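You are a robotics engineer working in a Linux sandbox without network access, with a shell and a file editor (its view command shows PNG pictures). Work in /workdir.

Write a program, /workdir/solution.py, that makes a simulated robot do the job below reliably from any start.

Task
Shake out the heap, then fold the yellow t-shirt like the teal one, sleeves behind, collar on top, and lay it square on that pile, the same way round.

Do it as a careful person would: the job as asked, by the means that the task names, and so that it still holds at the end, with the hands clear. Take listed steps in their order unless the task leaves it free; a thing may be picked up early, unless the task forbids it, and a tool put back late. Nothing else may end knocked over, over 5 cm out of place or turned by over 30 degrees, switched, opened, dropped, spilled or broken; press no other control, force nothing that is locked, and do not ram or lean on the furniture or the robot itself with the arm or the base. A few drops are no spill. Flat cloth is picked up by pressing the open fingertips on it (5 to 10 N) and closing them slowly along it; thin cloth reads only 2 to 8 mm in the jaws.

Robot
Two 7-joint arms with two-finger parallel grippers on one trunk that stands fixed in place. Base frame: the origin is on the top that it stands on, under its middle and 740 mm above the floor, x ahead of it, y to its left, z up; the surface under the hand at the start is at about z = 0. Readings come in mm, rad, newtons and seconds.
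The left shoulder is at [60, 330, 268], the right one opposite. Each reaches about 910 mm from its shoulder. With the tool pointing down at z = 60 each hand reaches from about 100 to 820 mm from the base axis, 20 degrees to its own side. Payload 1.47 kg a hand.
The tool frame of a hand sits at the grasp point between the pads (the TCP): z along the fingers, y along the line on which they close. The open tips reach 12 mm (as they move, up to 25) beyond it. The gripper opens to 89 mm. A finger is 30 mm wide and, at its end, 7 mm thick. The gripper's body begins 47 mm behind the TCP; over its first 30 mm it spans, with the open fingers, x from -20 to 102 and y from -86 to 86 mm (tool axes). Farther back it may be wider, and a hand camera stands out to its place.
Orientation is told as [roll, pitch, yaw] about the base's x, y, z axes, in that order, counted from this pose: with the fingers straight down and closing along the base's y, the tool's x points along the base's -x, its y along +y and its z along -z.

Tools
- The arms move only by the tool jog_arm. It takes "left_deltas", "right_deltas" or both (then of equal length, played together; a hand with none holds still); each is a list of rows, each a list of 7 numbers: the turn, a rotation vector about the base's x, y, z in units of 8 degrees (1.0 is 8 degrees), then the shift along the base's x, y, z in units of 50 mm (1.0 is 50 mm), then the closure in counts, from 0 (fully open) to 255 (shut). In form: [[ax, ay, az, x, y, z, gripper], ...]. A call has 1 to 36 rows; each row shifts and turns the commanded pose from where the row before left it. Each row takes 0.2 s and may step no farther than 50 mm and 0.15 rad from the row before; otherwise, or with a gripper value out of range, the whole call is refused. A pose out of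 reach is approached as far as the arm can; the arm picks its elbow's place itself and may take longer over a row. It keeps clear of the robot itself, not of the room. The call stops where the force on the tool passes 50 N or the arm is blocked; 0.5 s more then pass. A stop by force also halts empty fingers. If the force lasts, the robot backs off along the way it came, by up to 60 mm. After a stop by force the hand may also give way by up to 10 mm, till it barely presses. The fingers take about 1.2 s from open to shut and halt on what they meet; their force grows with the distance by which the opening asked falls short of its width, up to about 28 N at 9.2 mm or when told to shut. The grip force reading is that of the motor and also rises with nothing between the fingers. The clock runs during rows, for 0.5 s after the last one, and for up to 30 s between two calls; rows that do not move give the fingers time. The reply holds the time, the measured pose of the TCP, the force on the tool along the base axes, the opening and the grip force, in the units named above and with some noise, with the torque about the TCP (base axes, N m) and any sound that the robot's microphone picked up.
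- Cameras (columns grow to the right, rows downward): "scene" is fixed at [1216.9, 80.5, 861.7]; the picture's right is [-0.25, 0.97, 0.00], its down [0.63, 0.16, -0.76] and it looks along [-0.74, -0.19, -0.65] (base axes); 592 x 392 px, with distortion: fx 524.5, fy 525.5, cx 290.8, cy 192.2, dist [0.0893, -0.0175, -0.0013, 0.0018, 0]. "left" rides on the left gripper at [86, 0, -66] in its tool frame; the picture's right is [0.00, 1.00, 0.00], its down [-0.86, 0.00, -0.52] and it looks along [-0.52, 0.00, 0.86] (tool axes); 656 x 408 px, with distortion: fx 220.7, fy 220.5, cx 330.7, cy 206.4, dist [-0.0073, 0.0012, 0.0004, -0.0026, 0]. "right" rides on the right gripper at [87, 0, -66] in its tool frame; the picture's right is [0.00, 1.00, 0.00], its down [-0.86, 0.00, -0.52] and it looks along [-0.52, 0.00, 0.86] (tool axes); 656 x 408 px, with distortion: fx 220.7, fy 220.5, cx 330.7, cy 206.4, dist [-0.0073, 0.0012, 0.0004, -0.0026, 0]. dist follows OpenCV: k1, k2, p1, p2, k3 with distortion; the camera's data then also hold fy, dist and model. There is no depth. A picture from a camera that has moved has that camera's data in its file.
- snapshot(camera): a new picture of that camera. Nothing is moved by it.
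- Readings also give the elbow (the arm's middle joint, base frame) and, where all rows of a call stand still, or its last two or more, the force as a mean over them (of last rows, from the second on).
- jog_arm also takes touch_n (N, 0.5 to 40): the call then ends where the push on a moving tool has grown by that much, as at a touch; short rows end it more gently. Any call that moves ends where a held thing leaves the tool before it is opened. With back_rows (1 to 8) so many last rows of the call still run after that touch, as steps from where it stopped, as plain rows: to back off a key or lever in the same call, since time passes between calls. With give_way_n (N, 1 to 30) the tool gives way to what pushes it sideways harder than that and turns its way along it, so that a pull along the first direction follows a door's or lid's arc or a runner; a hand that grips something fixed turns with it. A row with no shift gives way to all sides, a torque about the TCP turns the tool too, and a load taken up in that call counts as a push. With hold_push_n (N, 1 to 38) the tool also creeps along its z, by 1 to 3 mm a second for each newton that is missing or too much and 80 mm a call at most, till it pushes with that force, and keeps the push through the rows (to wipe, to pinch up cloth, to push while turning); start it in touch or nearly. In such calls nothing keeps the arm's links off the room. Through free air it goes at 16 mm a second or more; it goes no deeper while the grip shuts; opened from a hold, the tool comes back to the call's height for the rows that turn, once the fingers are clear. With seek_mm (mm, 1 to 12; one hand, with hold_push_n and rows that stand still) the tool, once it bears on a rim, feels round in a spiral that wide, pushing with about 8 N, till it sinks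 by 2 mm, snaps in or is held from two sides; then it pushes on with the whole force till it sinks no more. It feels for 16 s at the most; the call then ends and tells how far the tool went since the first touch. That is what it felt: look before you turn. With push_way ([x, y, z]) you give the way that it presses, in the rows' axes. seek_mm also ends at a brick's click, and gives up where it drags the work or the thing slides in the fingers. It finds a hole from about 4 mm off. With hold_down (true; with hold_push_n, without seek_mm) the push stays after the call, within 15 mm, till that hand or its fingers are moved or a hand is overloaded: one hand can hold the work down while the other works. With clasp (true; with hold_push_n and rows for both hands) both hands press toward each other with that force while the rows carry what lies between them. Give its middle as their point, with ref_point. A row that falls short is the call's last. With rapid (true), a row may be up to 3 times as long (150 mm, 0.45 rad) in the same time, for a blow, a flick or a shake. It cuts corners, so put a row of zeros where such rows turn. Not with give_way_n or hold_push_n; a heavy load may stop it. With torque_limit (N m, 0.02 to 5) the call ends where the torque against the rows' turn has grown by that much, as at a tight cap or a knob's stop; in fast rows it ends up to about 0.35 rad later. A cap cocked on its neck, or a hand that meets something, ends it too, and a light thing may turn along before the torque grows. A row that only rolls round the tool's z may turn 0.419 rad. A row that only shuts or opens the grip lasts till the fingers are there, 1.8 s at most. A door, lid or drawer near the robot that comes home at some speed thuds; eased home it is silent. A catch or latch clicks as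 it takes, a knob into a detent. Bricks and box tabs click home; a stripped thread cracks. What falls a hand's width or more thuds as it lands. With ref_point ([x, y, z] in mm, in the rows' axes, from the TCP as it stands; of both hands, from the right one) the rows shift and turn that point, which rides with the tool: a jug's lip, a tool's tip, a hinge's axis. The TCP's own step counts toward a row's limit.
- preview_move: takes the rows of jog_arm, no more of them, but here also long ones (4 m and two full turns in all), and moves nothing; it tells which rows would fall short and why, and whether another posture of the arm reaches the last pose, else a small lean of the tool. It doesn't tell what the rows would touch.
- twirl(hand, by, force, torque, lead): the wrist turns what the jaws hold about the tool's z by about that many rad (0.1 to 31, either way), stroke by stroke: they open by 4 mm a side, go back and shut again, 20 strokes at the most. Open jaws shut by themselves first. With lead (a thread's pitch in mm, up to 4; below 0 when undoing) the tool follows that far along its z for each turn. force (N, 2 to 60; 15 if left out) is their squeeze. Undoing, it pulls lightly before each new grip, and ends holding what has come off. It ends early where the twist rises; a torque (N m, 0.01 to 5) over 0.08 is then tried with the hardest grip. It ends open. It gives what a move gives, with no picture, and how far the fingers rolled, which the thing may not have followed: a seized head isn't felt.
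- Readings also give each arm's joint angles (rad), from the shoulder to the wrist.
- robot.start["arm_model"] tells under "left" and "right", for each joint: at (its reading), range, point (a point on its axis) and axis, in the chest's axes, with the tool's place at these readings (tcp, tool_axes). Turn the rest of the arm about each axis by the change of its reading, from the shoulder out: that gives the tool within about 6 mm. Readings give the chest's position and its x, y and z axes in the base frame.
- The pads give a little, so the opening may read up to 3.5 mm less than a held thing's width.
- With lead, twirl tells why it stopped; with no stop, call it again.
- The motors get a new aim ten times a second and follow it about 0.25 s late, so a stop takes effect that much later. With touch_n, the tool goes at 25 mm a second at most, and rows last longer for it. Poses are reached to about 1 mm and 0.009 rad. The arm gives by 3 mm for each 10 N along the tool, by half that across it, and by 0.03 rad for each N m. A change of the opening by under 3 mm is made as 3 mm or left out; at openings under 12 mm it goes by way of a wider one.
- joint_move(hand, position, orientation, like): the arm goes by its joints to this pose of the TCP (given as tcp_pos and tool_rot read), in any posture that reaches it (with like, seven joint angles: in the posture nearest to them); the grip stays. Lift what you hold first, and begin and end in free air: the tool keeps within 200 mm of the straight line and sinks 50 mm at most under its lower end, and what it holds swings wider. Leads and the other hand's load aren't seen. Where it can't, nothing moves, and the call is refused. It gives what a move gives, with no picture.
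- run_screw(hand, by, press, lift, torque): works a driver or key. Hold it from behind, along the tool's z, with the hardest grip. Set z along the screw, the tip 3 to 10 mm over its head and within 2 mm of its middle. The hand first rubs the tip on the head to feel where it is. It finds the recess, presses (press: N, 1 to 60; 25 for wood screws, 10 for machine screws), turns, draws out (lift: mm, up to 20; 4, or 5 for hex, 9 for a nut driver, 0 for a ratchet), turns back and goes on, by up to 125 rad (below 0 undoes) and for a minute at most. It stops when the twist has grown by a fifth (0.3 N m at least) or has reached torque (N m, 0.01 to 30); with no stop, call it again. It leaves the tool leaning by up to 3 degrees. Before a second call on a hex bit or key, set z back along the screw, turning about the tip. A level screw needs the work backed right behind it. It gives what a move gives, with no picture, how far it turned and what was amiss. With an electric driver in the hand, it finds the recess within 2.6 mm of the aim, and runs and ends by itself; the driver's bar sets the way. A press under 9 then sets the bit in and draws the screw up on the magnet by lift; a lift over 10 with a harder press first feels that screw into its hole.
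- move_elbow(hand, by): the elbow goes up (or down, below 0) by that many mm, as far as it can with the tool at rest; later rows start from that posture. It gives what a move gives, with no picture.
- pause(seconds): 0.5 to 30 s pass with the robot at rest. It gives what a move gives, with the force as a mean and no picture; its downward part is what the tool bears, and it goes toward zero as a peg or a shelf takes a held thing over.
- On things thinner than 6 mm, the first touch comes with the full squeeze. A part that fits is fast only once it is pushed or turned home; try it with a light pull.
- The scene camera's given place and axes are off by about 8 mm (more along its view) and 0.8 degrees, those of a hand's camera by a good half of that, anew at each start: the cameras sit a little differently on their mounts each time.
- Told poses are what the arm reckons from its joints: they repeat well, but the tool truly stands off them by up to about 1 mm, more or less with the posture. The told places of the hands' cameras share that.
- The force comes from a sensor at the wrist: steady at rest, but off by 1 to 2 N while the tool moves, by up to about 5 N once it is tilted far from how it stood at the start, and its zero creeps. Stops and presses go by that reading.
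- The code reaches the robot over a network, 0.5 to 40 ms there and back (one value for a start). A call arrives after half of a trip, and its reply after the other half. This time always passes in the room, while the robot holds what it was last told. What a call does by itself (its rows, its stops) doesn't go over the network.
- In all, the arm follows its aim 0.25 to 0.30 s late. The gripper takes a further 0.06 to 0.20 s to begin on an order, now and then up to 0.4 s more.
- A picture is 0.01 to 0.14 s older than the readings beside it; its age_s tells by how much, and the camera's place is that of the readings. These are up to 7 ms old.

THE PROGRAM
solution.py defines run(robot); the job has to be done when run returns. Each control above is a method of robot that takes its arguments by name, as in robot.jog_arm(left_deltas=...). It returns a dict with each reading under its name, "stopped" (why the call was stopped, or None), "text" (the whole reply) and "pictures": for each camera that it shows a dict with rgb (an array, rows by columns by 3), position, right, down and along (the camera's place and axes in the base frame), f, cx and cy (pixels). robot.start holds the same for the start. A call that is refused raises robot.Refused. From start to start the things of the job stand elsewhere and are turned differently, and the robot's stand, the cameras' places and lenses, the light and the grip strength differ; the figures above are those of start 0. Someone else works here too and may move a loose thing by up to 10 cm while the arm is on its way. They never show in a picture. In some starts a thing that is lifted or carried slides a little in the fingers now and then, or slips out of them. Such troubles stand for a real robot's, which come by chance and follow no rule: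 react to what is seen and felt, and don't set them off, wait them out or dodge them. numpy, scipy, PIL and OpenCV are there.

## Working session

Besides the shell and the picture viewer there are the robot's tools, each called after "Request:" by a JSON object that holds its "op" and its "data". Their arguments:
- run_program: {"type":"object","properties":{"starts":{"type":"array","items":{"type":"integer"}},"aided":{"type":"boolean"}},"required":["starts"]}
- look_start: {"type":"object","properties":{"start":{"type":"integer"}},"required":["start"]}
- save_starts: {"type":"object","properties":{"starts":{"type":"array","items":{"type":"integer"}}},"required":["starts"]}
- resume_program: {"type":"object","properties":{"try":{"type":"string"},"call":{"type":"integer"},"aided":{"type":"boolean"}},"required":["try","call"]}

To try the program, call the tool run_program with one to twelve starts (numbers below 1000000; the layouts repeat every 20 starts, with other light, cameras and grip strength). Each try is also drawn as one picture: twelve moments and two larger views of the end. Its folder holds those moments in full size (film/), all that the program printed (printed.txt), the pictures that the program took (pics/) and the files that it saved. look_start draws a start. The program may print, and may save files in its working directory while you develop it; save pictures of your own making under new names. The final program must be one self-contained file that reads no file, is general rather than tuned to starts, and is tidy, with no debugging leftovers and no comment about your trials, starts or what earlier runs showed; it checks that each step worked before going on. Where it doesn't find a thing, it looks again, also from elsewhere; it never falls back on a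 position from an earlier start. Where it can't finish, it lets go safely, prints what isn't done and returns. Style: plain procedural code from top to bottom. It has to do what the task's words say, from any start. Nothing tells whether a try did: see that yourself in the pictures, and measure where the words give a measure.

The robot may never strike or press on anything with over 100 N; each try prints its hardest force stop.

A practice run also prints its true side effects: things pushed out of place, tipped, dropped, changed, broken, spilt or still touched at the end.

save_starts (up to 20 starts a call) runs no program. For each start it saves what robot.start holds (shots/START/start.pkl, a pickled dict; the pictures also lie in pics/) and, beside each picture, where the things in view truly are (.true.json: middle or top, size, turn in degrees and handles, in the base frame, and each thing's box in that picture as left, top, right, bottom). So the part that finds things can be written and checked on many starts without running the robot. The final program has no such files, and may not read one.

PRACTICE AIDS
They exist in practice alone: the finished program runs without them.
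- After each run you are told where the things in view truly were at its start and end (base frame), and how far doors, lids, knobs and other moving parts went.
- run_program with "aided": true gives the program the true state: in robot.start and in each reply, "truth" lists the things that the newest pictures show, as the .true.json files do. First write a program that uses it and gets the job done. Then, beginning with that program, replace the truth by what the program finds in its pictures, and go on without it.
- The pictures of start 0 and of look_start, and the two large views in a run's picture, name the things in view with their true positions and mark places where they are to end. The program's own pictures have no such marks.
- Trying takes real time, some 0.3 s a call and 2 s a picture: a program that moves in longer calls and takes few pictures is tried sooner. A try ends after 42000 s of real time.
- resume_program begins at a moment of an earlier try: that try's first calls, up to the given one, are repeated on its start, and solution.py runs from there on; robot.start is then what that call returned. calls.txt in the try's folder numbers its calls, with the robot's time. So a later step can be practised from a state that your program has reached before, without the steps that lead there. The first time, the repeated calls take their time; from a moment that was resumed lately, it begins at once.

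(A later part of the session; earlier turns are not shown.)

```bash
cd /workdir; cat dev/c_motion.py
```

```text
# ---------------------------------------------------------------- the arms
# A pose is (x, y, z of the shut fingertips, yaw, lean toward x, lean toward y).
# A way gives a pose for one hand or for both.

def rotation(pose):
    return Rotation.from_rotvec(np.radians([pose[5], -pose[4], 0])) * Rotation.from_rotvec([0, 0, np.radians(pose[3])])


def pointing(lean):
    tilt = np.radians(np.linalg.norm(lean))
    return np.r_[unit(lean) * np.sin(tilt), -np.cos(tilt)]


def pose_of(hand):
    turn = Rotation.from_euler("xyz", now["reply"][hand + "_tool_rot"])
    fingers = turn.apply([0, 0, -1])
    lean = unit(fingers[:2]) * np.degrees(np.arctan2(np.linalg.norm(fingers[:2]), -fingers[2]))
    yaw = np.degrees((rotation([0, 0, 0, 0, *lean]).inv() * turn).as_rotvec()[2])
    yaw = now["yaw"][hand] + wrap(yaw - now["yaw"][hand])
    return np.r_[now["reply"][hand + "_tcp_pos"] + FINGER * fingers, yaw, lean]


def wrist_at(hand, tip, lean):
    fingers, outward = pointing(lean), np.r_[tip[:2] - SHOULDER[hand][:2], 0]
    return tip - WRIST_BACK * fingers - WRIST_ASIDE * unit(outward - (outward @ fingers) * fingers)


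def pose(hand, xy, z, yaw=None, lean=(0, 0)):
    """A pose that leans as asked, or as little otherwise as the arm's reach allows."""
    tip = np.r_[xy, z]
    outward = unit(tip[:2] - SHOULDER[hand][:2])

    def strain(extra):
        span = np.linalg.norm(wrist_at(hand, tip, lean + extra * outward) - SHOULDER[hand])
        return max(span - LONGEST, SHORTEST - span, 0) + 0.1 * abs(extra)

    return np.r_[tip, now["yaw"][hand] if yaw is None else yaw, lean + min(range(-40, 66), key=strain) * outward]


def shifted(hand, shift):
    here = pose_of(hand)
    return pose(hand, here[:2] + shift[:2], here[2] + shift[2], here[3], here[4:])


def wrist_margin(hand, pose):
    """How far the last joint is from the nearer end of its range."""
    turned = SIDE[hand] * (pose[3] - angle_of(pose[:2] - SHOULDER[hand][:2]))
    return min(turned, 360 - turned)


def arm_balls(hand, pose):
    """Balls (x, y, z, radius) that enclose a hand and its arm, with the elbow up."""
    balls = HAND_BALLS.copy()
    balls[:, :3] = rotation(pose).apply(balls[:, :3]) + pose[:3]
    wrist, shoulder = wrist_at(hand, pose[:3], pose[4:]), SHOULDER[hand]
    line, span = unit(wrist - shoulder), np.linalg.norm(wrist - shoulder)
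    along = (span ** 2 + UPPER_ARM ** 2 - FOREARM ** 2) / (2 * span)
    elbow = shoulder + along * line + np.sqrt(max(UPPER_ARM ** 2 - along ** 2, 0)) * unit((0, 0, 1) - line[2] * line)
    forearm = unit(elbow - wrist)
    knee = elbow + FOREARM_ASIDE * unit(elbow - shoulder - ((elbow - shoulder) @ forearm) * forearm)
    links = np.vstack([np.linspace(wrist, knee, 8), np.linspace(elbow, shoulder, 6)])
    return np.vstack([balls, np.c_[links, np.full(len(links), 50)]])


def clearance(ways):
    """The least gap between the two arms along some ways."""
    current = {hand: ways[0][hand] if hand in ways[0] else pose_of(hand) for hand in HANDS}
    least = np.inf
    for way in ways:
        goal = {**current, **way}
        for part in np.linspace(0, 1, 9):
            a, b = (arm_balls(hand, current[hand] + part * (goal[hand] - current[hand])) for hand in HANDS)
            least = min(least, (np.linalg.norm(a[:, None, :3] - b[:, :3], axis=2) - a[:, None, 3] - b[:, 3]).min())
        current = goal
    return least


def with_yaws(ways):
    """The same ways with each hand turned by the half turns that suit the wrists and keep the arms apart."""
    choices = []
    for halves in itertools.product(range(-3, 4), repeat=len(ways[0])):
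        extra = {hand: np.array([0, 0, 0, 180 * n, 0, 0]) for hand, n in zip(ways[0], halves)}
        turned = [{hand: way[hand] + extra[hand] for hand in way} for way in ways]
        margin = min(wrist_margin(hand, way[hand]) for way in turned for hand in way)
        if margin >= 14:
            gap = clearance(turned)
            if gap > 5:
                choices.append((min(gap, 35) + min(margin, 35) - sum(abs(p[3]) for p in turned[0].values()) / 100,
                                turned))
    if not choices:
        raise Trouble("the hands have no room there")
    return max(choices, key=lambda choice: choice[0])[1]


def holds(hand):
    return now["jaws"][hand] == SHUT and now["reply"][hand + "_width"] > 1.0


def go(ways, jaws=None, step=45, **options):
    """Moves along some ways. jaws is one opening, or a list with one for each way."""
    hands = [hand for hand in HANDS if any(hand in way for way in ways)]
    carrying = [hand for hand in hands if holds(hand) and jaws is None]
    current = {hand: pose_of(hand) for hand in hands}
    rows, yaws = {hand: [] for hand in hands}, {hand: [] for hand in hands}
    for way, opening in zip(ways, jaws if isinstance(jaws, list) else [jaws] * len(ways)):
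        goal = {**current, **way}
        count = int(np.ceil(max(max(np.linalg.norm(goal[hand][:3] - current[hand][:3]) / step,
                                    np.linalg.norm(goal[hand][3:] - current[hand][3:]) / (20 if step > 50 else 7.5),
                                    0.5) for hand in hands)))
        for hand in hands:
            if opening is not None:
                now["jaws"][hand] = opening
            poses = np.linspace(current[hand], goal[hand], count + 1)
            for a, b in zip(poses, poses[1:]):
                turn = np.degrees((rotation(b) * rotation(a).inv()).as_rotvec())
                shift = b[:3] - a[:3] - FINGER * (pointing(b[4:]) - pointing(a[4:]))
                rows[hand].append([*(turn / 8).tolist(), *(shift / 50).tolist(),
                                   round(255 * (1 - now["jaws"][hand] / OPEN))])
                yaws[hand].append(b[3])
        current = goal
    if step > 50:
        options["rapid"] = True
    for first in range(0, len(rows[hands[0]]), 36):
        try:
            now["reply"] = now["robot"].jog_arm(**{hand + "_deltas": rows[hand][first:first + 36] for hand in hands},
                                                **options)
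        except now["robot"].Refused as refusal:
            raise Trouble(refusal)
        for hand in hands:
            now["yaw"][hand] = yaws[hand][first:first + 36][-1]
            read_yaw(hand)
        if not all(holds(hand) for hand in carrying):
            raise Trouble("the cloth slipped out of the fingers")
        if now["reply"]["stopped"]:
            if "touch_n" in options:
                return
            raise Trouble(now["reply"]["stopped"])
    if "hold_push_n" not in options and any(np.linalg.norm(pose_of(hand) - current[hand]) > 20 for hand in hands):
        raise Trouble("a hand fell short of its aim")


def read_yaw(hand):
    """Counts the yaw's whole turns from the last joint, which stands at 0 in the middle of the range."""
    here = pose_of(hand)
    guess = angle_of(here[:2] - SHOULDER[hand][:2]) + SIDE[hand] * (
        180 + np.degrees(now["reply"][hand + "_joint angles"][6]))
    now["yaw"][hand] = guess + wrap(here[3] - guess)


def travel(way, jaws=None):
    """Takes empty hands to a way: together, or one after the other if they would come near."""
    start = {hand: pose_of(hand) for hand in HANDS}
    orders = [[way]] + [[{hand: way[hand]}, way] for hand in way if len(way) == 2]
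    gaps = [min(clearance([start] + order), 60) - 8 * len(order) for order in orders]
    go(orders[int(np.argmax(gaps))], jaws, step=100)


def picture(hand):
    return now["robot"].snapshot(camera=hand)["pictures"][hand]


def lookout(hand):
    return pose(hand, (290, 130 * SIDE[hand]), 426, 0)


def parked(hand):
    return pose(hand, (290, 330 * SIDE[hand]), 330, 60 * SIDE[hand])


def straighten_arms():
    """Puts each arm at its lookout with the elbow up, from where all of the table is in reach."""
    for hand in ("right", "left", "right"):
        if np.abs(np.subtract(now["reply"][hand + "_joint angles"], LOOKOUT_JOINTS)).max() > 0.45:
            try:
                now["reply"] = now["robot"].joint_move(hand=hand, position=[290, 130 * SIDE[hand], 450],
                                                       orientation=[0, 0, 0], like=LOOKOUT_JOINTS)
            except now["robot"].Refused:
                continue
            read_yaw(hand)


def survey():
    try:
        travel({hand: lookout(hand) for hand in HANDS}, OPEN)
    except Trouble:
        pass
    straighten_arms()
    return [picture(hand) for hand in HANDS]


def pinch(way, view, steady=None):
    """Pinches up the cloth at a way on the table, after a close look that it still lies there.

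    steady is the direction of the fingers that stay put while the others sweep up to them.
    """
    sweep = np.r_[(0, 0) if steady is None else steady, 0, 0, 0, 0] / 2
    way = {hand: way[hand] - PINCH * sweep for hand in way}
    gently = {"touch_n": 8} if any(crowded(view, way[hand][:2]) for hand in way) else {}
    widths = [PINCH] * 4 + list(np.arange(PINCH - 9, 9, -9)) + [5, 5, SHUT]
    for push in (6, 8, 10):
        travel({hand: way[hand] + (0, 0, 85 if gently else 55, 0, 0, 0) for hand in way}, PINCH)
        shifts = {hand: drift(view, see([picture(hand)], view["z"]), way[hand][:2]) / 2 for hand in way}
        go([{hand: way[hand] + (*shifts[hand], 0, 0, 0, 0) for hand in way}], step=35, **gently)
        go([{hand: pose_of(hand) + (PINCH - width) * sweep for hand in way} for width in widths], widths,
           hold_push_n=push)
        for hand in way:
            if holds(hand) and now["reply"][hand + "_grip_force"] < 12:
                go([{hand: pose_of(hand)}] * 2, [now["reply"][hand + "_width"], SHUT])
        way = {hand: way[hand] for hand in way if not holds(hand)}
        if not way:
            return
        release({hand: np.zeros(2) for hand in way})
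    raise Trouble("the fingers closed on nothing")


def release(away, stroke=0):
    """Opens the fingers so that only the one on the side away moves, strokes on that way and lifts the hands."""
    widths = [12, 24, 36]
    go([{hand: shifted(hand, (*(away[hand] * width / 2), 0)) for hand in away} for width in widths], widths)
    go([{hand: shifted(hand, np.r_[away[hand] * stroke, 3] - back * pointing(pose_of(hand)[4:])) for hand in away}
        for back in (0, 70)])


def shake(hands):
    up, down = ({hand: shifted(hand, (0, 0, z)) for hand in hands} for z in (0, -90))
    go([down, down, up, up] * 2, step=140)
```

```bash
cd /workdir; sed -n 1,260p dev/d_task.py
```

```text
# ---------------------------------------------------------------- shaking out

def look(z=5.0):
    """A view of the whole shirt; if it isn't in sight, the hands look again from farther out."""
    cams = survey()
    view = see(cams, z)
    if area(view["mask"]) < 8000:
        travel({hand: pose(hand, (430, 300 * SIDE[hand]), 425, 30 * SIDE[hand]) for hand in HANDS})
        view = see(cams + [picture(hand) for hand in HANDS], z)
    if area(view["mask"]) < 8000:
        raise Trouble("the yellow shirt is not in sight")
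    if now["others"] is None:
        now["others"] = view["others"]
    return view


def free_lane(view):
    """The y at which the spread shirt keeps clearest of the other things."""
    taken = near_others(view, 22)
    return min(range(-80, 121, 5),
               key=lambda y: area(taken & drawn(to_table((COLLAR_X + LENGTH, y, 180), OUTLINE))) + 10 * abs(y - 10))


def drag_out(hand):
    """Lifts the shirt in one hand, shakes it and lays it out lengthwise. Gives the end that was held."""
    side = SIDE[hand]
    end = np.array([280, 170 * side])
    travel({OTHER[hand]: parked(OTHER[hand])}, OPEN)
    go([{hand: pose(hand, pose_of(hand)[:2], max(pose_of(hand)[2], 330))},
        {hand: pose(hand, (590, -110 * side), 470, 60 * side)}], step=70)
    shake([hand])
    go([{hand: pose(hand, end, 30)}])
    release({hand: np.zeros(2)})
    return end


def lift_heap():
    """Takes the top of the heap in the nearer hand and drags the shirt out."""
    view = look(40.0)
    for _ in range(3):
        spot = MAP[view["mask"]][np.argmax(ndimage.distance_transform_edt(view["mask"])[view["mask"]])]
        hand = "left" if spot[1] > -60 else "right"
        travel({hand: pose(hand, spot, 170, 20 * SIDE[hand]), OTHER[hand]: parked(OTHER[hand])}, PINCH)
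        view = see([picture(hand)], 40.0)
        if view["mask"][distance(MAP, spot) < 25].all():
            break
        if area(view["mask"]) < 8000:
            view = look(40.0)
    go([{hand: pose(hand, spot, 48)}], PINCH, **({"touch_n": 5} if crowded(view, spot) else {}))
    go([{hand: pose_of(hand)}], SHUT)
    if not holds(hand):
        pinch({hand: pose(hand, spot, 8)}, view)
    return drag_out(hand)


def pair(middle, z, across, gap):
    """Both hands on a line. across points from the right hand to the left; they close at right angles to it."""
    return {hand: pose(hand, middle + SIDE[hand] * gap / 2 * toward(across), z, across) for hand in HANDS}


def plan_spread(view, spots, start, end):
    """The ways from two spots (left hand first) up to the start (x, y, z) of a lay and down to its end, or None."""
    height, start, end = start[2], np.array(start[:2], float), np.array(end, float)
    across, gap = 90 + wrap(angle_of(spots[0] - spots[1]) - 90), np.linalg.norm(spots[0] - spots[1])
    middle, goal = (spots[0] + spots[1]) / 2, 90 if start[1] == end[1] else 0
    if abs(across - 90) > 112 or gap < 215 or any(crowded(view, spot) for spot in spots):
        return None
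    held_gap = np.clip(gap, 245, 420)
    lift = [pair(middle + part * (start - middle), 110 + np.sqrt(part) * (height - 110),
                 across + part * (goal - across), gap + min(4 * part, 1) * (held_gap - gap))
            for part in np.linspace(0, 1, 5)]
    try:
        return with_yaws([pair(middle, 8, across, gap)] + lift + [pair(end, 10, goal, held_gap)])
    except Trouble:
        return None


def hang_up(ways, slack):
    """Lifts the held shirt along a plan, stretches it by up to slack on each side and shakes it.

    Gives the places at which the hands are to lay it down, and the direction in which they go there.
    """
    top, end = ways[-2], ways[-1]
    go(ways[1:-1])
    outward = {hand: unit(top[hand][:2] - top[OTHER[hand]][:2]) for hand in HANDS}
    go([{hand: pose(hand, top[hand][:2] + slack * outward[hand], top[hand][2]) for hand in HANDS}],
       step=5, touch_n=2.4)
    wider = {hand: ((pose_of(hand) - top[hand])[:2] @ outward[hand] - 5) * outward[hand] for hand in HANDS}
    go([{hand: pose(hand, top[hand][:2] + wider[hand], top[hand][2]) for hand in HANDS}])
    shake(HANDS)
    return {hand: end[hand][:2] + wider[hand] for hand in HANDS}, unit(end["left"][:2] - top["left"][:2])


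def spread(view, ways, slack, landing=((90, 60), (0, 14)), stroke=10):
    """Takes the shirt up along a plan and lays it down again. Gives where the hands let go."""
    pinch(ways[0], view)
    ends, onward = hang_up(ways, slack)
    go([{hand: pose(hand, ends[hand] - back * onward, z) for hand in HANDS} for back, z in landing], step=40)
    release({hand: onward for hand in HANDS}, stroke)
    return list(ends.values())


def spread_by_next_tip(view, ends, proven, stuck):
    """Spreads the shirt from the tip that sticks out farthest and one of the ends last held.

    Gives the ends now held, the new tip first. Only the first proven ends are known to be corners; of these
    the nearer is taken, or the farther if that got nowhere.
    """
    mask, lane = view["mask"] & ~near_others(view, 46), free_lane(view)
    if area(mask) < 8000:
        return [lift_heap()]
    points = MAP[mask]
    line, length = unit(ends[-1] - ends[0]), np.linalg.norm(ends[-1] - ends[0])
    along = np.clip((points - ends[0]) @ line, 0, length)
    score = np.linalg.norm(points - ends[0] - along[:, None] * line, axis=1) + 0.2 * abs(along - length / 2)
    farthest = (score > score.max() - 3) & (distance(points, points[np.argmax(score)]) < 50)
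    tip = inside(mask, points[farthest].mean(0), 24)
    kept = []
    for end in ends:
        nearest = points[np.argmin(np.linalg.norm(points - end, axis=1))]
        kept.append(inside(mask, extreme(mask, end - points.mean(0), nearest, 70), 24))
    for other in sorted(kept[:proven], key=lambda spot: distance(spot, tip), reverse=stuck) + kept[proven:]:
        for order in ((1, -1) if tip[1] > other[1] else (-1, 1)):
            ways = plan_spread(view, [tip, other][::order], (680, lane, 410), (280, lane))
            if ways:
                return spread(view, ways, 150)[::order]
    hand = "left" if tip[1] > 0 else "right"
    travel({OTHER[hand]: parked(OTHER[hand])})
    pinch(with_yaws([{hand: pose(hand, tip, 8, angle_of(tip - points.mean(0)) + 90)}])[0], view)
    return [drag_out(hand)]


def spread_by_hem(view, frame):
    """Spreads the shirt from its hem, face up and with the collar to the robot.

    If the hands would have to cross for that, it is laid sideways, from where they can change places.
    """
    mask, lane = view["mask"], free_lane(view)
    corners = [extreme(mask, (-1, side) @ axes(frame), to_table(frame, (0, side * HALF_WIDTH)), 130)
               for side in ((-1, 1) if face_up(view) else (1, -1))]
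    spots = [inside(mask, corner, 28) for corner in corners]
    ways = (plan_spread(view, spots, (235, lane, 435), (680, lane))
            or plan_spread(view, spots[::-1], (395, -280, 435), (395, 160)))
    return ways and spread(view, ways, 45)


def spread_by_shoulders(view, frame):
    """Smooths the shirt, which lies face up, by laying it anew from its shoulders, with the collar to the robot."""
    lane, u = free_lane(view), top_edge(128) - 14
    ways = plan_spread(view, [to_table(frame, (u, side * 128)) for side in (-1, 1)], (700, lane, 425),
                       (COLLAR_X + LENGTH - u, lane))
    return ways and spread(view, ways, 40, ((120, 90), (14, 55), (12, 12), (0, 10)), 0)


def unevenness(view, frame, fit):
    """How far the shirt is from lying flat and face up, with its collar to the robot: under 1 if it lies well."""
    if not face_up(view) or abs(wrap(frame[2] - 180)) > 12 or abs(frame[0] - LENGTH - COLLAR_X) > 50:
        return np.inf
    mask, stations = view["mask"], np.arange(40, 221, 20)
    frame = centred(mask, frame, stations)
    return max((1 - fit) / 0.075,
               (2 * HALF_WIDTH - np.ptp(spans(mask, frame, stations), axis=1).min()) / 13,
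               abs(to_frame(frame, neck_of(mask, frame))[1]) / 18)


def shake_out(limit):
    """Gets the shirt to lie flat and face up, with its collar to the robot. Gives that view and its frame.

    limit is the unevenness that will do; it grows with each lay that misses it.
    """
    ends, proven, by_hem, smoothed, fits = [], 0, 0, False, []
    while now["reply"]["time_s"] < PATIENCE:
        view = look()
        frame, fit = fit_outline(view["mask"], OUTLINE)
        if smoothed:
            if unevenness(view, frame, fit) < limit:
                return view, frame
            limit += 0.2
        by_shoulders, miss = fit_shoulders(view["mask"], frame, 155)
        ready = fit > 0.7 and face_up(view) and miss < 6.5 + 4 * by_hem and not smoothed
        smoothed = False
        try:
            laid = ready and spread_by_shoulders(view, by_shoulders)
            if laid:
                smoothed, by_hem = True, 0
            elif fit > 0.7:
                laid = spread_by_hem(view, frame)
                by_hem += bool(laid)
            if laid:
                ends, proven, fits = laid, 2, []
            elif ends:
                stuck = len(fits) >= 3 and fit < fits[-2] + 0.06
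                fits = [] if stuck else fits + [fit]
                ends = spread_by_next_tip(view, ends, max(proven, 1), stuck)
                proven = min(proven + 1, len(ends))
            else:
                ends, proven = [lift_heap()], 0
        except Trouble as trouble:
            print("Trying again:", trouble)
            ends = let_go() or ends
            proven = min(proven, len(ends))
    raise Trouble("the shirt does not lie open")


# ---------------------------------------------------------------- folding

def centre_line(mask, frame, side):
    """The frame whose u axis runs from the middle of the hem, as told from one side, to the middle of the collar."""
    edge = (side * spans(mask, frame, (30, 50, 70))).max(1).mean()
    hem = to_table(frame, (50, side * (edge - HALF_WIDTH + CELL)))
    along = unit(neck_of(mask, frame) - hem)
    return np.r_[hem - 50 * along, angle_of(along)]


def tuck_side(view, frame, side, crease):
    """Pinches up a crease along v = side * crease and lays it down again with the side and its sleeve under it."""
    uv = to_frame(frame, MAP[view["mask"]]) * (1, side)
    hem = uv[abs(uv[:, 1] - crease) < 22, 0].min() + 21
    shoulder = uv[abs(uv[:, 1] - crease - 20) < 4, 0].max() - 17
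    along, inward = axes(frame) * [[1], [-side]]
    far_hand = "left" if inward[1] < 0 else "right"
    spots = {far_hand: to_table(frame, (hem, side * (crease - 22))),
             OTHER[far_hand]: to_table(frame, (shoulder, side * (crease - 22)))}
    taut = {far_hand: -6 * along, OTHER[far_hand]: 6 * along}
    arc = ((0, 8), (10, 58), (47, 112), (105, 146), (154, 155), (30, 30), (-6, 12))
    ways = with_yaws([{hand: pose(hand, spots[hand] + shift * inward + bool(shift) * taut[hand], z, frame[2])
                       for hand in HANDS} for shift, z in arc])
    pinch(ways[0], view, inward)
    go(ways[1:-2], step=35)
    go(ways[-2:], step=30)
    release({hand: -inward for hand in HANDS}, 15)


def fold_sides(view, frame, width):
    """Tucks both sides under, so that a strip of the given width is left. Gives its view and its frame."""
    for side, greatest in ((-1, np.inf), (1, width / 2)):
        tuck_side(view, centre_line(view["mask"], frame, side), side, width / 2)
        view = look(8.0)
        frame, fit = fit_outline(view["mask"], np.clip(OUTLINE, (0, -width / 2), (LENGTH, greatest)), [frame[2]])
        if fit < 0.85 or not face_up(view):
            raise Trouble("a side is not folded neatly")
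    frame = centred(view["mask"], frame, np.arange(110, 371, 20))
    if np.abs(to_frame(frame, MAP[view["mask"]])[:, 1]).max() > width / 2 + TOLERANCE:
        raise Trouble("a sleeve or a corner sticks out")
    return view, frame


# ---------------------------------------------------------------- stacking

def pictures_from_above(spot):
    """Two pictures of a spot from opposite sides; in their mean, the errors of the camera's mount cancel."""
    cams = []
    for yaw in (-240, -60):
        travel({"right": pose("right", spot - 40 * toward(yaw), 300, yaw)}, OPEN)
        cams.append(picture("right"))
    return cams
```

```bash
cd /workdir; sed -n 260,490p dev/d_task.py
```

```text
def find_pile():
    """The teal shirt, from straight above; if it isn't in sight, the right hand looks from farther out."""
    pile = see_pile(survey())
    for spot in ((400, -400), (600, -400)):
        pile = pile or see_pile(pictures_from_above(np.array(spot)))
    for _ in range(2 if pile else 0):
        one, other = (see_pile([cam]) for cam in pictures_from_above(pile["frame"][:2]))
        if one and other and np.abs(one["frame"] - other["frame"]).max() < 30:
            return {key: (one[key] + other[key]) / 2 for key in one}
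        pile = other or pile
    raise Trouble("the teal shirt is not in sight")


def slide_pile(pile, shift, lean):
    """Pushes the pile along one of its axes, low down, with the right hand's open fingers."""
    onward, length = unit(shift), np.linalg.norm(shift)
    touch = pile["frame"][:2] - (np.abs(axes(pile["frame"]) @ onward) @ pile["size"] / 2 + 23) * onward
    ways = with_yaws([{"right": pose("right", touch + along * onward, z, angle_of(onward), lean * onward)}
                      for along, z in ((-28, 130), (-28, 65), (-28, 7), (length, 7), (length - 20, 10),
                                       (length - 40, 130))])
    travel(ways[0], 60)
    go(ways[1:2])
    go(ways[2:3], touch_n=6)
    if pose_of("right")[2] > 14:
        raise Trouble("something is in the way beside the pile")
    go(ways[3:4], step=16)
    pile["frame"][:2] += shift
    now["slid"] += shift
    now["pile"] = pile
    go(ways[4:])


def plan_slides(pile, limit):
    """The shifts, to the left and to the robot, that bring the pile's far corner into the left hand's reach.

    The pile is to stay right of y = limit, with room for the right hand to push it back.
    """
    frame, half = pile["frame"], pile["size"] / 2

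    def beyond_reach(u, v):
        return distance(to_table(frame, (u, v) - half + 16), SHOULDER["left"][:2]) - LEFT_REACH

    def cost(uv):
        u, v = uv
        cramped = 300 - distance(to_table(frame, (u + half[0] + 51, v)), SHOULDER["right"][:2]) if u else 0
        over = to_table(frame, uv + CORNERS * half)[:, 1].max() - limit
        return u - v + 100 * np.count_nonzero(uv) + 8 * np.maximum((beyond_reach(u, v) + 12, cramped, over), 0).sum()

    if beyond_reach(0, 0) < 0:
        return []
    lengths = [0, *range(30, 241, 5)]
    u, v = min(((u, -v) for u in lengths for v in lengths if u or v), key=cost)
    return [length * axis for length, axis in zip((v, u), axes(frame)[::-1]) if length]


def bring_pile_near(strip):
    """Slides the pile, if need be, to where both hands reach all over it. Gives the pile."""
    for _ in range(4):
        pile = find_pile()
        shifts = plan_slides(pile, MAP_Y[strip["mask"]].min() - 50)
        if not shifts:
            return pile
        for shift in shifts:
            slide_pile(pile, shift, 0)
    raise Trouble("the pile is out of the left hand's reach")


def stack(view, frame, pile):
    """Lifts the strip by its middle, which folds it in half, and lays it on the pile with the collar on top."""
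    length = pile["size"][0] + 2
    crease = np.percentile(to_frame(frame, MAP[view["mask"]])[:, 0], 99.8) - length
    edges = spans(view["mask"], frame, [crease])[0]
    frame = np.r_[to_table(frame, (0, edges.mean())), frame[2]]
    half_gap = max(np.ptp(edges) / 2 - 17, 70)
    hang, held = length - 22, 23 - length / 2

    def both(place, u, z, stretch=3):
        yaw = frame[2] + 90 + wrap(place[2] - frame[2])
        return {hand: pose(hand, to_table(place, (u, -SIDE[hand] * (half_gap + stretch))), z, yaw,
                           lean * toward(place[2] + 90)) for hand, lean in (("left", 17), ("right", -5))}

    def plan():
        lift = [both(frame, crease + shift, z) for shift, z in ((25, 80), (80, 165), (135, hang + 45))]
        lay = [both(pile["frame"], held + behind, PILE_TOP + z)
               for behind, z in ((hang + 30, hang + 30), (hang + 30, hang + 5), (45, 42), (0, 18))]
        return with_yaws([both(frame, crease, 10, 0)] + lift + lay)

    ways = plan()
    pinch(ways[0], view)
    go(ways[1:5], step=35)
    again = see_pile([picture("right")])
    if again and again["size"].prod() > 0.9 * pile["size"].prod() and overlap(footprint(again), footprint(pile)) < 0.76:
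        pile["frame"] = again["frame"]
        ways = plan()
    go(ways[5:], step=30)
    release({hand: -toward(pile["frame"][2]) for hand in HANDS}, 15)


def look_at_stack(pile):
    survey()
    return [see([cam], PILE_TOP + 14) for cam in pictures_from_above(pile["frame"][:2])]


def extents(mask, frame):
    """How far a mask reaches from a frame's origin: along -u and -v in the first row, along u and v in the second."""
    uv = to_frame(frame, MAP[mask])
    return np.array([-uv.min(0), uv.max(0)])


def untidiness(views, pile):
    """The worst flaw of the folded shirt on the pile, as a share of what is allowed."""
    if not all(face_up(view) for view in views):
        return np.inf
    frame, half = pile["frame"], pile["size"] / 2 + (5, 3)
    errors, faults = [], []
    for view in views:
        box = extents(view["mask"], frame)
        with_teal = extents(view["mask"] | view["teal"] & (distance(MAP, frame[:2]) < 220), frame)
        top = np.r_[to_table(frame, (box[1, 0] - LENGTH, (box[1, 1] - box[0, 1]) / 2)), frame[2]]
        off_middle = to_frame(top, neck_of(view["mask"], top))[1]
        errors.append(np.r_[(box - half).ravel(), box.sum(0) - 2 * half, (with_teal - box).ravel(), off_middle])
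        faults.append([(0.96 - area(view["mask"]) / box.sum(0).prod()) / 0.17,
                       creasing(view, to_frame(frame, MAP)[..., 0] < 30) / 0.052])
    return max(np.abs(np.mean(errors, 0)).max() / TOLERANCE, np.mean(faults, 0).max())


def pat_sides(pile, half_widths):
    """Nudges the sides of the folded shirt inward near its collar, to a value of v for each hand."""
    frame = pile["frame"]
    ways = with_yaws([{hand: pose(hand, to_table(frame, (62, -SIDE[hand] * (half_widths[hand] + 15 + out))),
                                  PILE_TOP + z, frame[2] + 90) for hand in HANDS}
                      for out, z in ((55, 90), (55, 5), (0, 5), (45, 8), (55, 90))])
    travel(ways[0], 36)
    go(ways[1:2])
    go(ways[2:3], step=15)
    go(ways[3:])


def tidy_edges(pile):
    """Pats the shirt's sides, which spread while it hangs, back to the pile's edges. Gives its untidiness."""
    views = look_at_stack(pile)
    for allowed in (3, 10):
        if not all(face_up(view) for view in views):
            break
        edges = np.mean([extents(view["mask"], pile["frame"])[:, 1] for view in views], 0)
        over = edges - pile["size"][1] / 2 - 4
        if not allowed < over.max() < 40:
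            break
        pat_sides(pile, dict(zip(HANDS, edges - np.clip(2.2 * over, 0, 34))))
        views = look_at_stack(pile)
    return untidiness(views, pile)


def put_pile_back(pile):
    """Undoes the slides of the pile. Gives the views of it in its old place."""
    for _ in range(3):
        for axis in axes(pile["frame"]):
            if abs(now["slid"] @ axis) > 18:
                slide_pile(pile, -(now["slid"] @ axis) * axis, 20)
        views, near = look_at_stack(pile), distance(MAP, pile["frame"][:2]) < 220
        masks = [(view["mask"] | view["teal"]) & near for view in views]
        if min(map(area, masks)) < 25000:
            raise Trouble("the pile is not in sight")
        frame = np.mean([centred(mask, pile["frame"], np.arange(-60, 61, 10)) for mask in masks], 0)
        frame[:2] = to_table(frame, np.mean([(-0.5, 0.5) @ extents(mask, frame) for mask in masks], 0))
        now["slid"] += frame[:2] - pile["frame"][:2]
        pile["frame"] = frame
        if np.linalg.norm(now["slid"]) < IN_PLACE:
            return views
    raise Trouble("the pile does not slide as it is pushed")


# ---------------------------------------------------------------- the job

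def let_go():
    """Lays out on the table whatever is still held and opens both hands. Gives the end that was held, if any."""
    for keeper in [hand for hand in HANDS if holds(hand)][:1] + [None]:
        try:
            for hand in HANDS:
                if hand != keeper and (holds(hand) or pose_of(hand)[2] < 100):
                    release({hand: np.zeros(2)})
            return [drag_out(keeper)] if keeper else []
        except Trouble:
            continue
    return []


def fold_onto_pile(limit):
    """Does the whole job once, from a shirt that is spread to an unevenness under limit. Gives its untidiness."""
    view, frame = shake_out(limit)
    view, frame = fold_sides(view, frame, find_pile()["size"][1] - GIVE)
    pile = bring_pile_near(view)
    stack(view, frame, pile)
    flaw = tidy_edges(pile)
    if now["slid"].any():
        flaw = max(flaw, untidiness(put_pile_back(pile), pile))
    return flaw


def run(robot):
    now.update(robot=robot, reply=robot.start, yaw={hand: 0.0 for hand in HANDS}, jaws={hand: OPEN for hand in HANDS},
               others=None, pile=None, slid=np.zeros(2))
    straighten_arms()
    for attempt in range(8):
        try:
            flaw = fold_onto_pile(1 + 0.1 * attempt)
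        except Trouble as trouble:
            print("That did not work:", trouble)
            flaw = np.inf
            let_go()
        if flaw < 0.8 or now["reply"]["time_s"] > PATIENCE - (550 if flaw < 1 else 300):
            break
    try:
        if np.linalg.norm(now["slid"]) >= IN_PLACE:
            put_pile_back(now["pile"])
    except Trouble as trouble:
        print("Not done: the pile is not back in its place;", trouble)
        let_go()
    survey()
    if flaw > 1:
        print("Not done: the yellow shirt does not lie neatly folded and square on the pile.")
```

```bash
cd /workdir; cat dev/z_dev.py dev/y_var.py dev/mock.py; diff keep/v18/d_task.py keep/v19/d_task.py; diff keep/v18/a_head.py keep/v19/a_head.py; diff keep/v18/b_vision.py keep/v19/b_vision.py; diff keep/v18/c_motion.py keep/v19/c_motion.py; ls runs | tail -30
```

```text
# ================================================================ development hooks
import os, re, pickle, time, sys, traceback
D = {'calls': 0, 'n': 0, 't0': time.time(), 'truth': None, 'limit': 1e9}
def log(*a):
    with open('log.txt', 'a') as f: f.write(' '.join(map(str, a)) + '\n')
def start_no(): return int(re.search(r'start(\d+)', os.getcwd()).group(1))
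class TimeUp(Exception): pass
def _chain():
    f = sys._getframe(); names = []
    while f:
        n = f.f_code.co_name
        if n in _NAMES and n not in ('go', 'run', 'picture'): names.append(n)
        f = f.f_back
    return '.'.join(names[::-1][-3:])
def _keep_truth(r):
    for t in r.get('truth') or []:
        if 'yellow' in t['name']: D['truth'] = t
        if 'teal' in t['name']: D['teal'] = t
def _short(v):
    if isinstance(v, np.ndarray): return np.round(v, 1).tolist() if v.size < 30 else '#'
    if isinstance(v, dict): return {k: _short(x) for k, x in v.items() if k not in ('cams', 'mask', 'print', 'seen', 'others', 'pieces', 'teal', 'shade')}
    if isinstance(v, (list, tuple)): return [_short(x) for x in v]
    if isinstance(v, (float, np.floating)): return round(float(v), 3)
    return v
class Proxy:
    def __init__(s, robot): s.robot = robot; s.start = robot.start; s.Refused = robot.Refused
    def __getattr__(s, name):
        def call(**kw):
            if now['reply'] and now['reply']['time_s'] > D['limit']: raise TimeUp()
            r = getattr(s.robot, name)(**kw); D['calls'] += 1; _keep_truth(r); tag = _chain()
            if name == 'snapshot':
                c = kw['camera']; p = r['pictures'][c]; D['n'] += 1
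                m = {k: (np.array(p[k]) if k in ('position', 'right', 'down', 'along', 'dist') else p[k]) for k in p}
                m['rgb'] = cv2.imencode('.png', np.array(p['rgb']))[1]; m['truth'] = r.get('truth'); m['tag'] = tag; m['call'] = D['calls']; m['t'] = now['reply']['time_s']
                pickle.dump(m, open(f"s{D['n']:03d}_{tag.split('.')[-1]}_{c}.pkl", 'wb'))
                t = D['truth']
                log(f"#{D['calls']} [{tag}] PIC s{D['n']:03d} {c}" + (f"\n    T {np.array(t['own_corners']).astype(int).tolist()} neck {t['neck']} open {t['lies_open']} top {t['top_z']}" if t and 'own_corners' in t else ''))
                return r
            out = f"#{D['calls']} [{tag}] t={r['time_s']:.1f} real={time.time()-D['t0']:.0f} stop={(r['stopped'] or 'None')[:60]}"
            for h in HANDS:
                out += f"\n    {h[0]} {r[h+'_tcp_pos']} {np.degrees(r[h+'_tool_rot']).round(0)} F{r[h+'_contact_force']} w={r[h+'_width']} g={r[h+'_grip_force']} q={r[h+'_joint angles']}"
            for l in r['text'].split('\n'):
                if l and not re.match(r'(time_s|left_|right_|chest|truth|left joints allow|right joints allow|stopped in row \d+ \(\w+ hand\): the force on the tool changed)', l): out += '\n    TEXT ' + l
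            log(out); return r
        return call
_NAMES = {k for k, v in list(globals().items()) if callable(v) and getattr(v, '__code__', None) is not None and not k.startswith('_')} - {'log', 'start_no'}
def _watch(name, args=False):
    f = globals()[name]
    def g(*a, **k):
        if args: log('    CALL', name, _short([x for x in a if not (isinstance(x, dict) and 'seen' in x)]))
        try: r = f(*a, **k)
        except Trouble as e: log('    TROUBLE in', name, e); raise
        if not args: log('    RET', name, _short(r))
        return r
    globals()[name] = g
for _n in ('fit_outline', 'fit_shoulders', 'drift', 'free_lane', 'see_pile', 'centre_line', 'find_pile', 'unevenness', 'untidiness'): _watch(_n)
for _n in ('spread_by_shoulders', 'tuck_side', 'lift_heap', 'drag_out', 'stack', 'let_go', 'slide_pile', 'pat_sides', 'spread_by_hem', 'spread_by_next_tip'): _watch(_n, True)
_shake = shake
def shake(hands):
    _shake(hands)
_go = go
def go(ways, jaws=None, step=45, **k):
    _go(ways, jaws, step, **k)
    if _chain().split('.')[-1] in D.get('film', ()):
        for c in D.get('extra', ('scene',)): now['robot'].snapshot(camera=c)
_run = run
def inspect():
    t = D.get('teal')
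    if not t: return
    F = np.r_[t['centre'][:2], t['yaw'] + 90]; D['limit'] = 1e9
    for turn in (90,):
        back = toward(F[2] - turn)
        xy = F[:2] + 215 * back; h = "right" if distance(xy, SHOULDER["right"][:2]) > 330 else "left"
        survey()
        if h == "left": travel({"right": pose("right", (420, -560), 420, -60)})
        travel({h: pose(h, xy, 110, angle_of(-back), 22 * -back)} if h == "left" else with_yaws([{h: pose(h, xy, 110, angle_of(-back), 22 * -back)}])[0], OPEN)
        picture(h)
    survey()
_NAMES.add('inspect')
def print(*a): log('    PRINT', *a)
def run(robot):
    variant(start_no())
    try:
        if robot.start['time_s'] > 5:
            now.update(robot=Proxy(robot), reply=robot.start, yaw={h: 0. for h in HANDS}, jaws={h: OPEN if robot.start[h + '_width'] > 15 else SHUT for h in HANDS}, others=None, pile=None, slid=np.zeros(2))
            for h in HANDS: read_yaw(h)
            D['limit'] = 1e9; resumed()
        else: _run(Proxy(robot))
        inspect()
    except TimeUp: log('    TIME UP')
    except Exception: log(traceback.format_exc()); sys.stdout.write(traceback.format_exc()[-300:])


def variant(n):
    pass
def resumed():
    pass
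"""Kinematic stand-in for the robot: catches coding slips and poses out of reach. Cloth states are scripted."""
import sys, os, pickle, numpy as np, cv2, json, copy
sys.path.insert(0, '/workdir/dev')
from kin import *
class Refused(Exception): pass
class Mock:
    Refused = Refused
    def __init__(s, n, g):
        s.start = pickle.load(open(f'/workdir/shots/{n}/start.pkl', 'rb')); s.g = g
        s.things = json.load(open(f'/workdir/shots/{n}/pics/000_scene.true.json'))['things']
        s.r = {k: v for k, v in s.start.items() if k != 'pictures'}
        s.q = {h: np.array(s.r[h + '_joint angles']) for h in ('left', 'right')}
        s.shape = []; s.star = None; s.z = 5; s.taut = 270; s.least = 1e9
    def set(s, h, p, R):
        s.r[h + '_tcp_pos'] = p.round(1).tolist(); s.r[h + '_tool_rot'] = R.as_euler('xyz').round(4).tolist(); s.r[h + '_joint angles'] = s.q[h].round(3).tolist()
    def joint_move(s, hand, position, orientation, like):
        s.r = dict(s.r, text='', stopped=None); R = Rot.from_euler('xyz', orientation); p = np.array(position, float)
        s.q[hand] = ik(hand, p, R, like)[0]; s.set(hand, p, R); return s.r
    def jog_arm(s, left_deltas=None, right_deltas=None, rapid=False, **kw):
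        r = s.r = dict(s.r, stopped=None); rows = {h: v for h, v in (('left', left_deltas), ('right', right_deltas)) if v}
        n = len(next(iter(rows.values()))); assert all(len(v) == n for v in rows.values()) and 1 <= n <= 36; json.dumps(rows)
        worst = {h: (0, 0) for h in rows}; gap = 1e9
        for i in range(n):
            for h in rows:
                w = np.array(rows[h][i]); k = 3 if rapid else 1
                assert np.linalg.norm(w[3:6]) <= k + 1e-6 and np.radians(np.linalg.norm(w[:3]) * 8) <= .15 * k + 1e-6 and 0 <= w[6] <= 255, w
                p = np.array(r[h + '_tcp_pos']) + w[3:6] * 50; R = Rot.from_rotvec(np.radians(w[:3] * 8)) * Rot.from_euler('xyz', r[h + '_tool_rot'])
                q = s.q[h].copy(); q[2] *= .8
                s.q[h], e, a = ik(h, p, R, q, 40)
                if e + a * 3 > worst[h][0] + worst[h][1] * 3: worst[h] = (round(e), round(a), p.round(), R.as_euler('xyz', degrees=True).round(), s.q[h].round(2))
                s.set(h, p, R); r[h + '_grip_force'] = 25; r[h + '_width'] = max(4, 89 * (1 - w[6] / 255))
            b = []
            for h in ('left', 'right'):
                P, M, pts, ax = fk(h, s.q[h]); B = s.g['HAND_BALLS'].copy(); B[:, :3] = (B[:, :3] - (0, 0, 24)) @ R0 @ M.T + P
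                L = np.vstack([np.linspace(pts[5], pts[5] + ax[4] * ((pts[3] - pts[5]) @ ax[4]), 8), np.linspace(pts[3], pts[1], 6)]); b.append(np.vstack([B, np.c_[L, np.full(14, 50)]]))
            gap = min(gap, (np.linalg.norm(b[0][:, None, :3] - b[1][:, :3], axis=2) - b[0][:, None, 3] - b[1][:, 3]).min())
            if 'touch_n' in kw and len(rows) == 2 and np.linalg.norm(np.subtract(r['left_tcp_pos'], r['right_tcp_pos'])) > s.taut: r['stopped'] = 'touch'; break
        for h in rows:
            if worst[h][0] > 2 or worst[h][1] > 1: print('  REACH', s.g['_chain'](), h, worst[h])
        if gap < 15: print('  CLOSE', s.g['_chain'](), round(gap), r['left_tcp_pos'], r['right_tcp_pos'])
        r['time_s'] += n * .2 + .5; r['text'] = ''; r['pictures'] = {}
        return r
    def snapshot(s, camera):
        cam = dict(s.start['pictures'][camera])
        if camera != 'scene':
            M = Rot.from_euler('xyz', s.r[camera + '_tool_rot']).as_matrix() @ R0
            cam.update(position=np.array(s.r[camera + '_tcp_pos']) + M @ (86, 0, -66), right=M @ (0, 1, 0), down=M @ (-.856, 0, -.517), along=M @ (-.517, 0, .856))
            im = np.full((408, 656, 3), (200, 175, 135), np.uint8)
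            def fill(poly, z, col):
                poly = np.vstack([np.linspace(a, b, 8) for a, b in zip(poly, np.roll(poly, -1, 0))]); P = np.c_[poly, np.full(len(poly), z)]
                P = P[(P - cam['position']) @ cam['along'] > 40]
                if len(P) > 2: cv2.fillPoly(im, [s.g['project'](cam, P).astype(np.int32)], col)
            sq = np.array([(-1, -1), (1, -1), (1, 1), (-1, 1.)])
            fill(sq * (140, 158) + (560, 382), 10, (70, 95, 150))
            for t in s.things:
                if 'teal' in t['name']:
                    F = np.r_[t['centre'][:2], t['yaw'] + 90]
                    fill(s.g['to_table'](F, sq * (104, 87)), 40, (40, 110, 105)); fill(s.g['to_table'](F, sq * 20 - (25, 0)), 40, (220, 220, 220))
            if len(s.shape): fill(s.shape, s.z, (185, 150, 45))
            if s.star is not None: fill(sq * 20 + s.star, s.z, (225, 225, 220))
            cam['rgb'] = im
        return dict(s.r, pictures={camera: cam})
def setup(n):
    d = f'/workdir/tmp/mock_start{n}'; os.system(f'rm -rf {d}'); os.makedirs(d); os.chdir(d)
    g = {}; exec(open('/workdir/solution.py').read(), g); m = Mock(n, g); g['variant'](n); g['D']['limit'] = 1e9
    H = g['HANDS']; g['now'].update(robot=g['Proxy'](m), reply=m.start, yaw={h: 0. for h in H}, jaws={h: 89. for h in H}, others=None, pile=None, slid=np.zeros(2))
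    for h in H: g['now']['reply'] = m.joint_move(h, [290, 130 * g['SIDE'][h], 450], [0, 0, 0], [.72, -.3, 0, 1.75, 0, 1.65, -2.42])
    return g, m
if __name__ == '__main__':
    n = int(sys.argv[1]); g, m = setup(n); globals().update({k: g[k] for k in g if k not in ('Refused', 'm', 'g', 'print')})
    sq = np.array([(-1, -1), (1, -1), (1, 1), (-1, 1.)])
    def step(name, f):
        t = m.r['time_s']
        try: r = f()
        except Trouble as e: print('  TROUBLE', e); r = None; let_go()
        print(name, round(m.r['time_s'] - t, 1), 's'); return r
    if len(sys.argv) > 2: step = lambda name, f, step=step: step(name, f) if name in ('side', 'half', 'stack', 'near', 'back', 'check') else None
    m.shape = sq * 90 + (550, 0); m.z = 40; ends = [step('heap', lift_heap)]; m.z = 5
    m.shape = np.array([(265, 180), (400, 150), (520, -70), (330, 20.)]); m.taut = 420
    ends = step('tip1', lambda: spread_by_next_tip(look(), ends, 1, False))
    m.shape = np.array([(260, 240), (450, 100), (470, -90), (260, -200.)]); m.taut = 520
    ends = step('tip2', lambda: spread_by_next_tip(look(), ends, 2, True)); m.taut = 270
    for F, up in (((690, 20, 180), 0), ((630, 20, 180), 1), ((395, 175, 270), 0), ((395, 215, 270), 1), ((420, -160, 90), 0), ((420, -160, 80), 1), ((260, 20, 0), 0), ((260, 20, 0), 1), ((450, 180, -110), 0), ((450, 180, -110), 1)):
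        F = np.array(F, float); m.shape = to_table(F, OUTLINE); m.star = to_table(F, (300, 0)) if up else None
        def f():
            v = look(); return fn(v, fit_outline(v['mask'], OUTLINE)[0])
        for fn in (spread_by_hem, spread_by_shoulders)[:1 + up]:
            r = step(f'{"hem" if fn is spread_by_hem else "shoulders"} {F} {up}', f); len(sys.argv) > 2 or print('    ends', r and np.round(r).tolist())
    F = np.array([655, 15, 182.]); m.star = to_table(F, (300, 0)); m.shape = to_table(F, OUTLINE); pile = find_pile()
    step('side', lambda: tuck_side(look(), F, -1, 80)); step('side', lambda: tuck_side(look(), F, 1, 80))
    m.shape = to_table(F, sq * (215, 80) + (215, 0)); v = look(); teal = [t for t in m.things if 'teal' in t['name']][0]
    def slide(p, s, lean, f=g['slide_pile']): f(p, s, lean); m.shape = m.shape + s * bool(lean); m.star = m.star + s * bool(lean); teal['centre'][0] += s[0]; teal['centre'][1] += s[1]; print('    slid', s.round(), pose_of('right').round())
    g['slide_pile'] = slide
    pile = step('near', lambda: bring_pile_near(v)); step('stack', lambda: stack(v, F, pile))
    m.shape = to_table(pile['frame'], np.array([(-110, -88), (100, -115), (100, 112), (-110, 88)])); m.z = 56; m.star = pile['frame'][:2].copy()
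    print(step('check', lambda: g['tidy_edges'](pile))); step('back', lambda: put_pile_back(pile)); g['D']['teal'] = teal; g['inspect']()
330c330
<     length = pile["size"][0] + 6
---
>     length = pile["size"][0] + 2
335c335
<     hang, held = length - 22, 19 - length / 2
---
>     hang, held = length - 22, 23 - length / 2
374c374
<     frame, half = pile["frame"], pile["size"] / 2 + (10, 7)
---
>     frame, half = pile["frame"], pile["size"] / 2 + (5, 3)
406c406
<         over = edges - pile["size"][1] / 2 - 6
---
>         over = edges - pile["size"][1] / 2 - 4
451c451
<     view, frame = fold_sides(view, frame, find_pile()["size"][1])
---
>     view, frame = fold_sides(view, frame, find_pile()["size"][1] - GIVE)
36a37
> GIVE = 10.0  # the shirt is folded this much narrower than the pile, as its folds open a little when it is carried
017_start26
017_start27
017_start33
017_start36
017_start4
017_start8
018_start40
018_start42
018_start43
018_start44
018_start45
018_start46
018_start47
018_start49
018_start50
018_start53
018_start57
018_start59
019_start60
019_start61
019_start66
019_start68
019_start69
019_start70
019_start71
019_start72
019_start74
019_start75
019_start76
019_start78
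```

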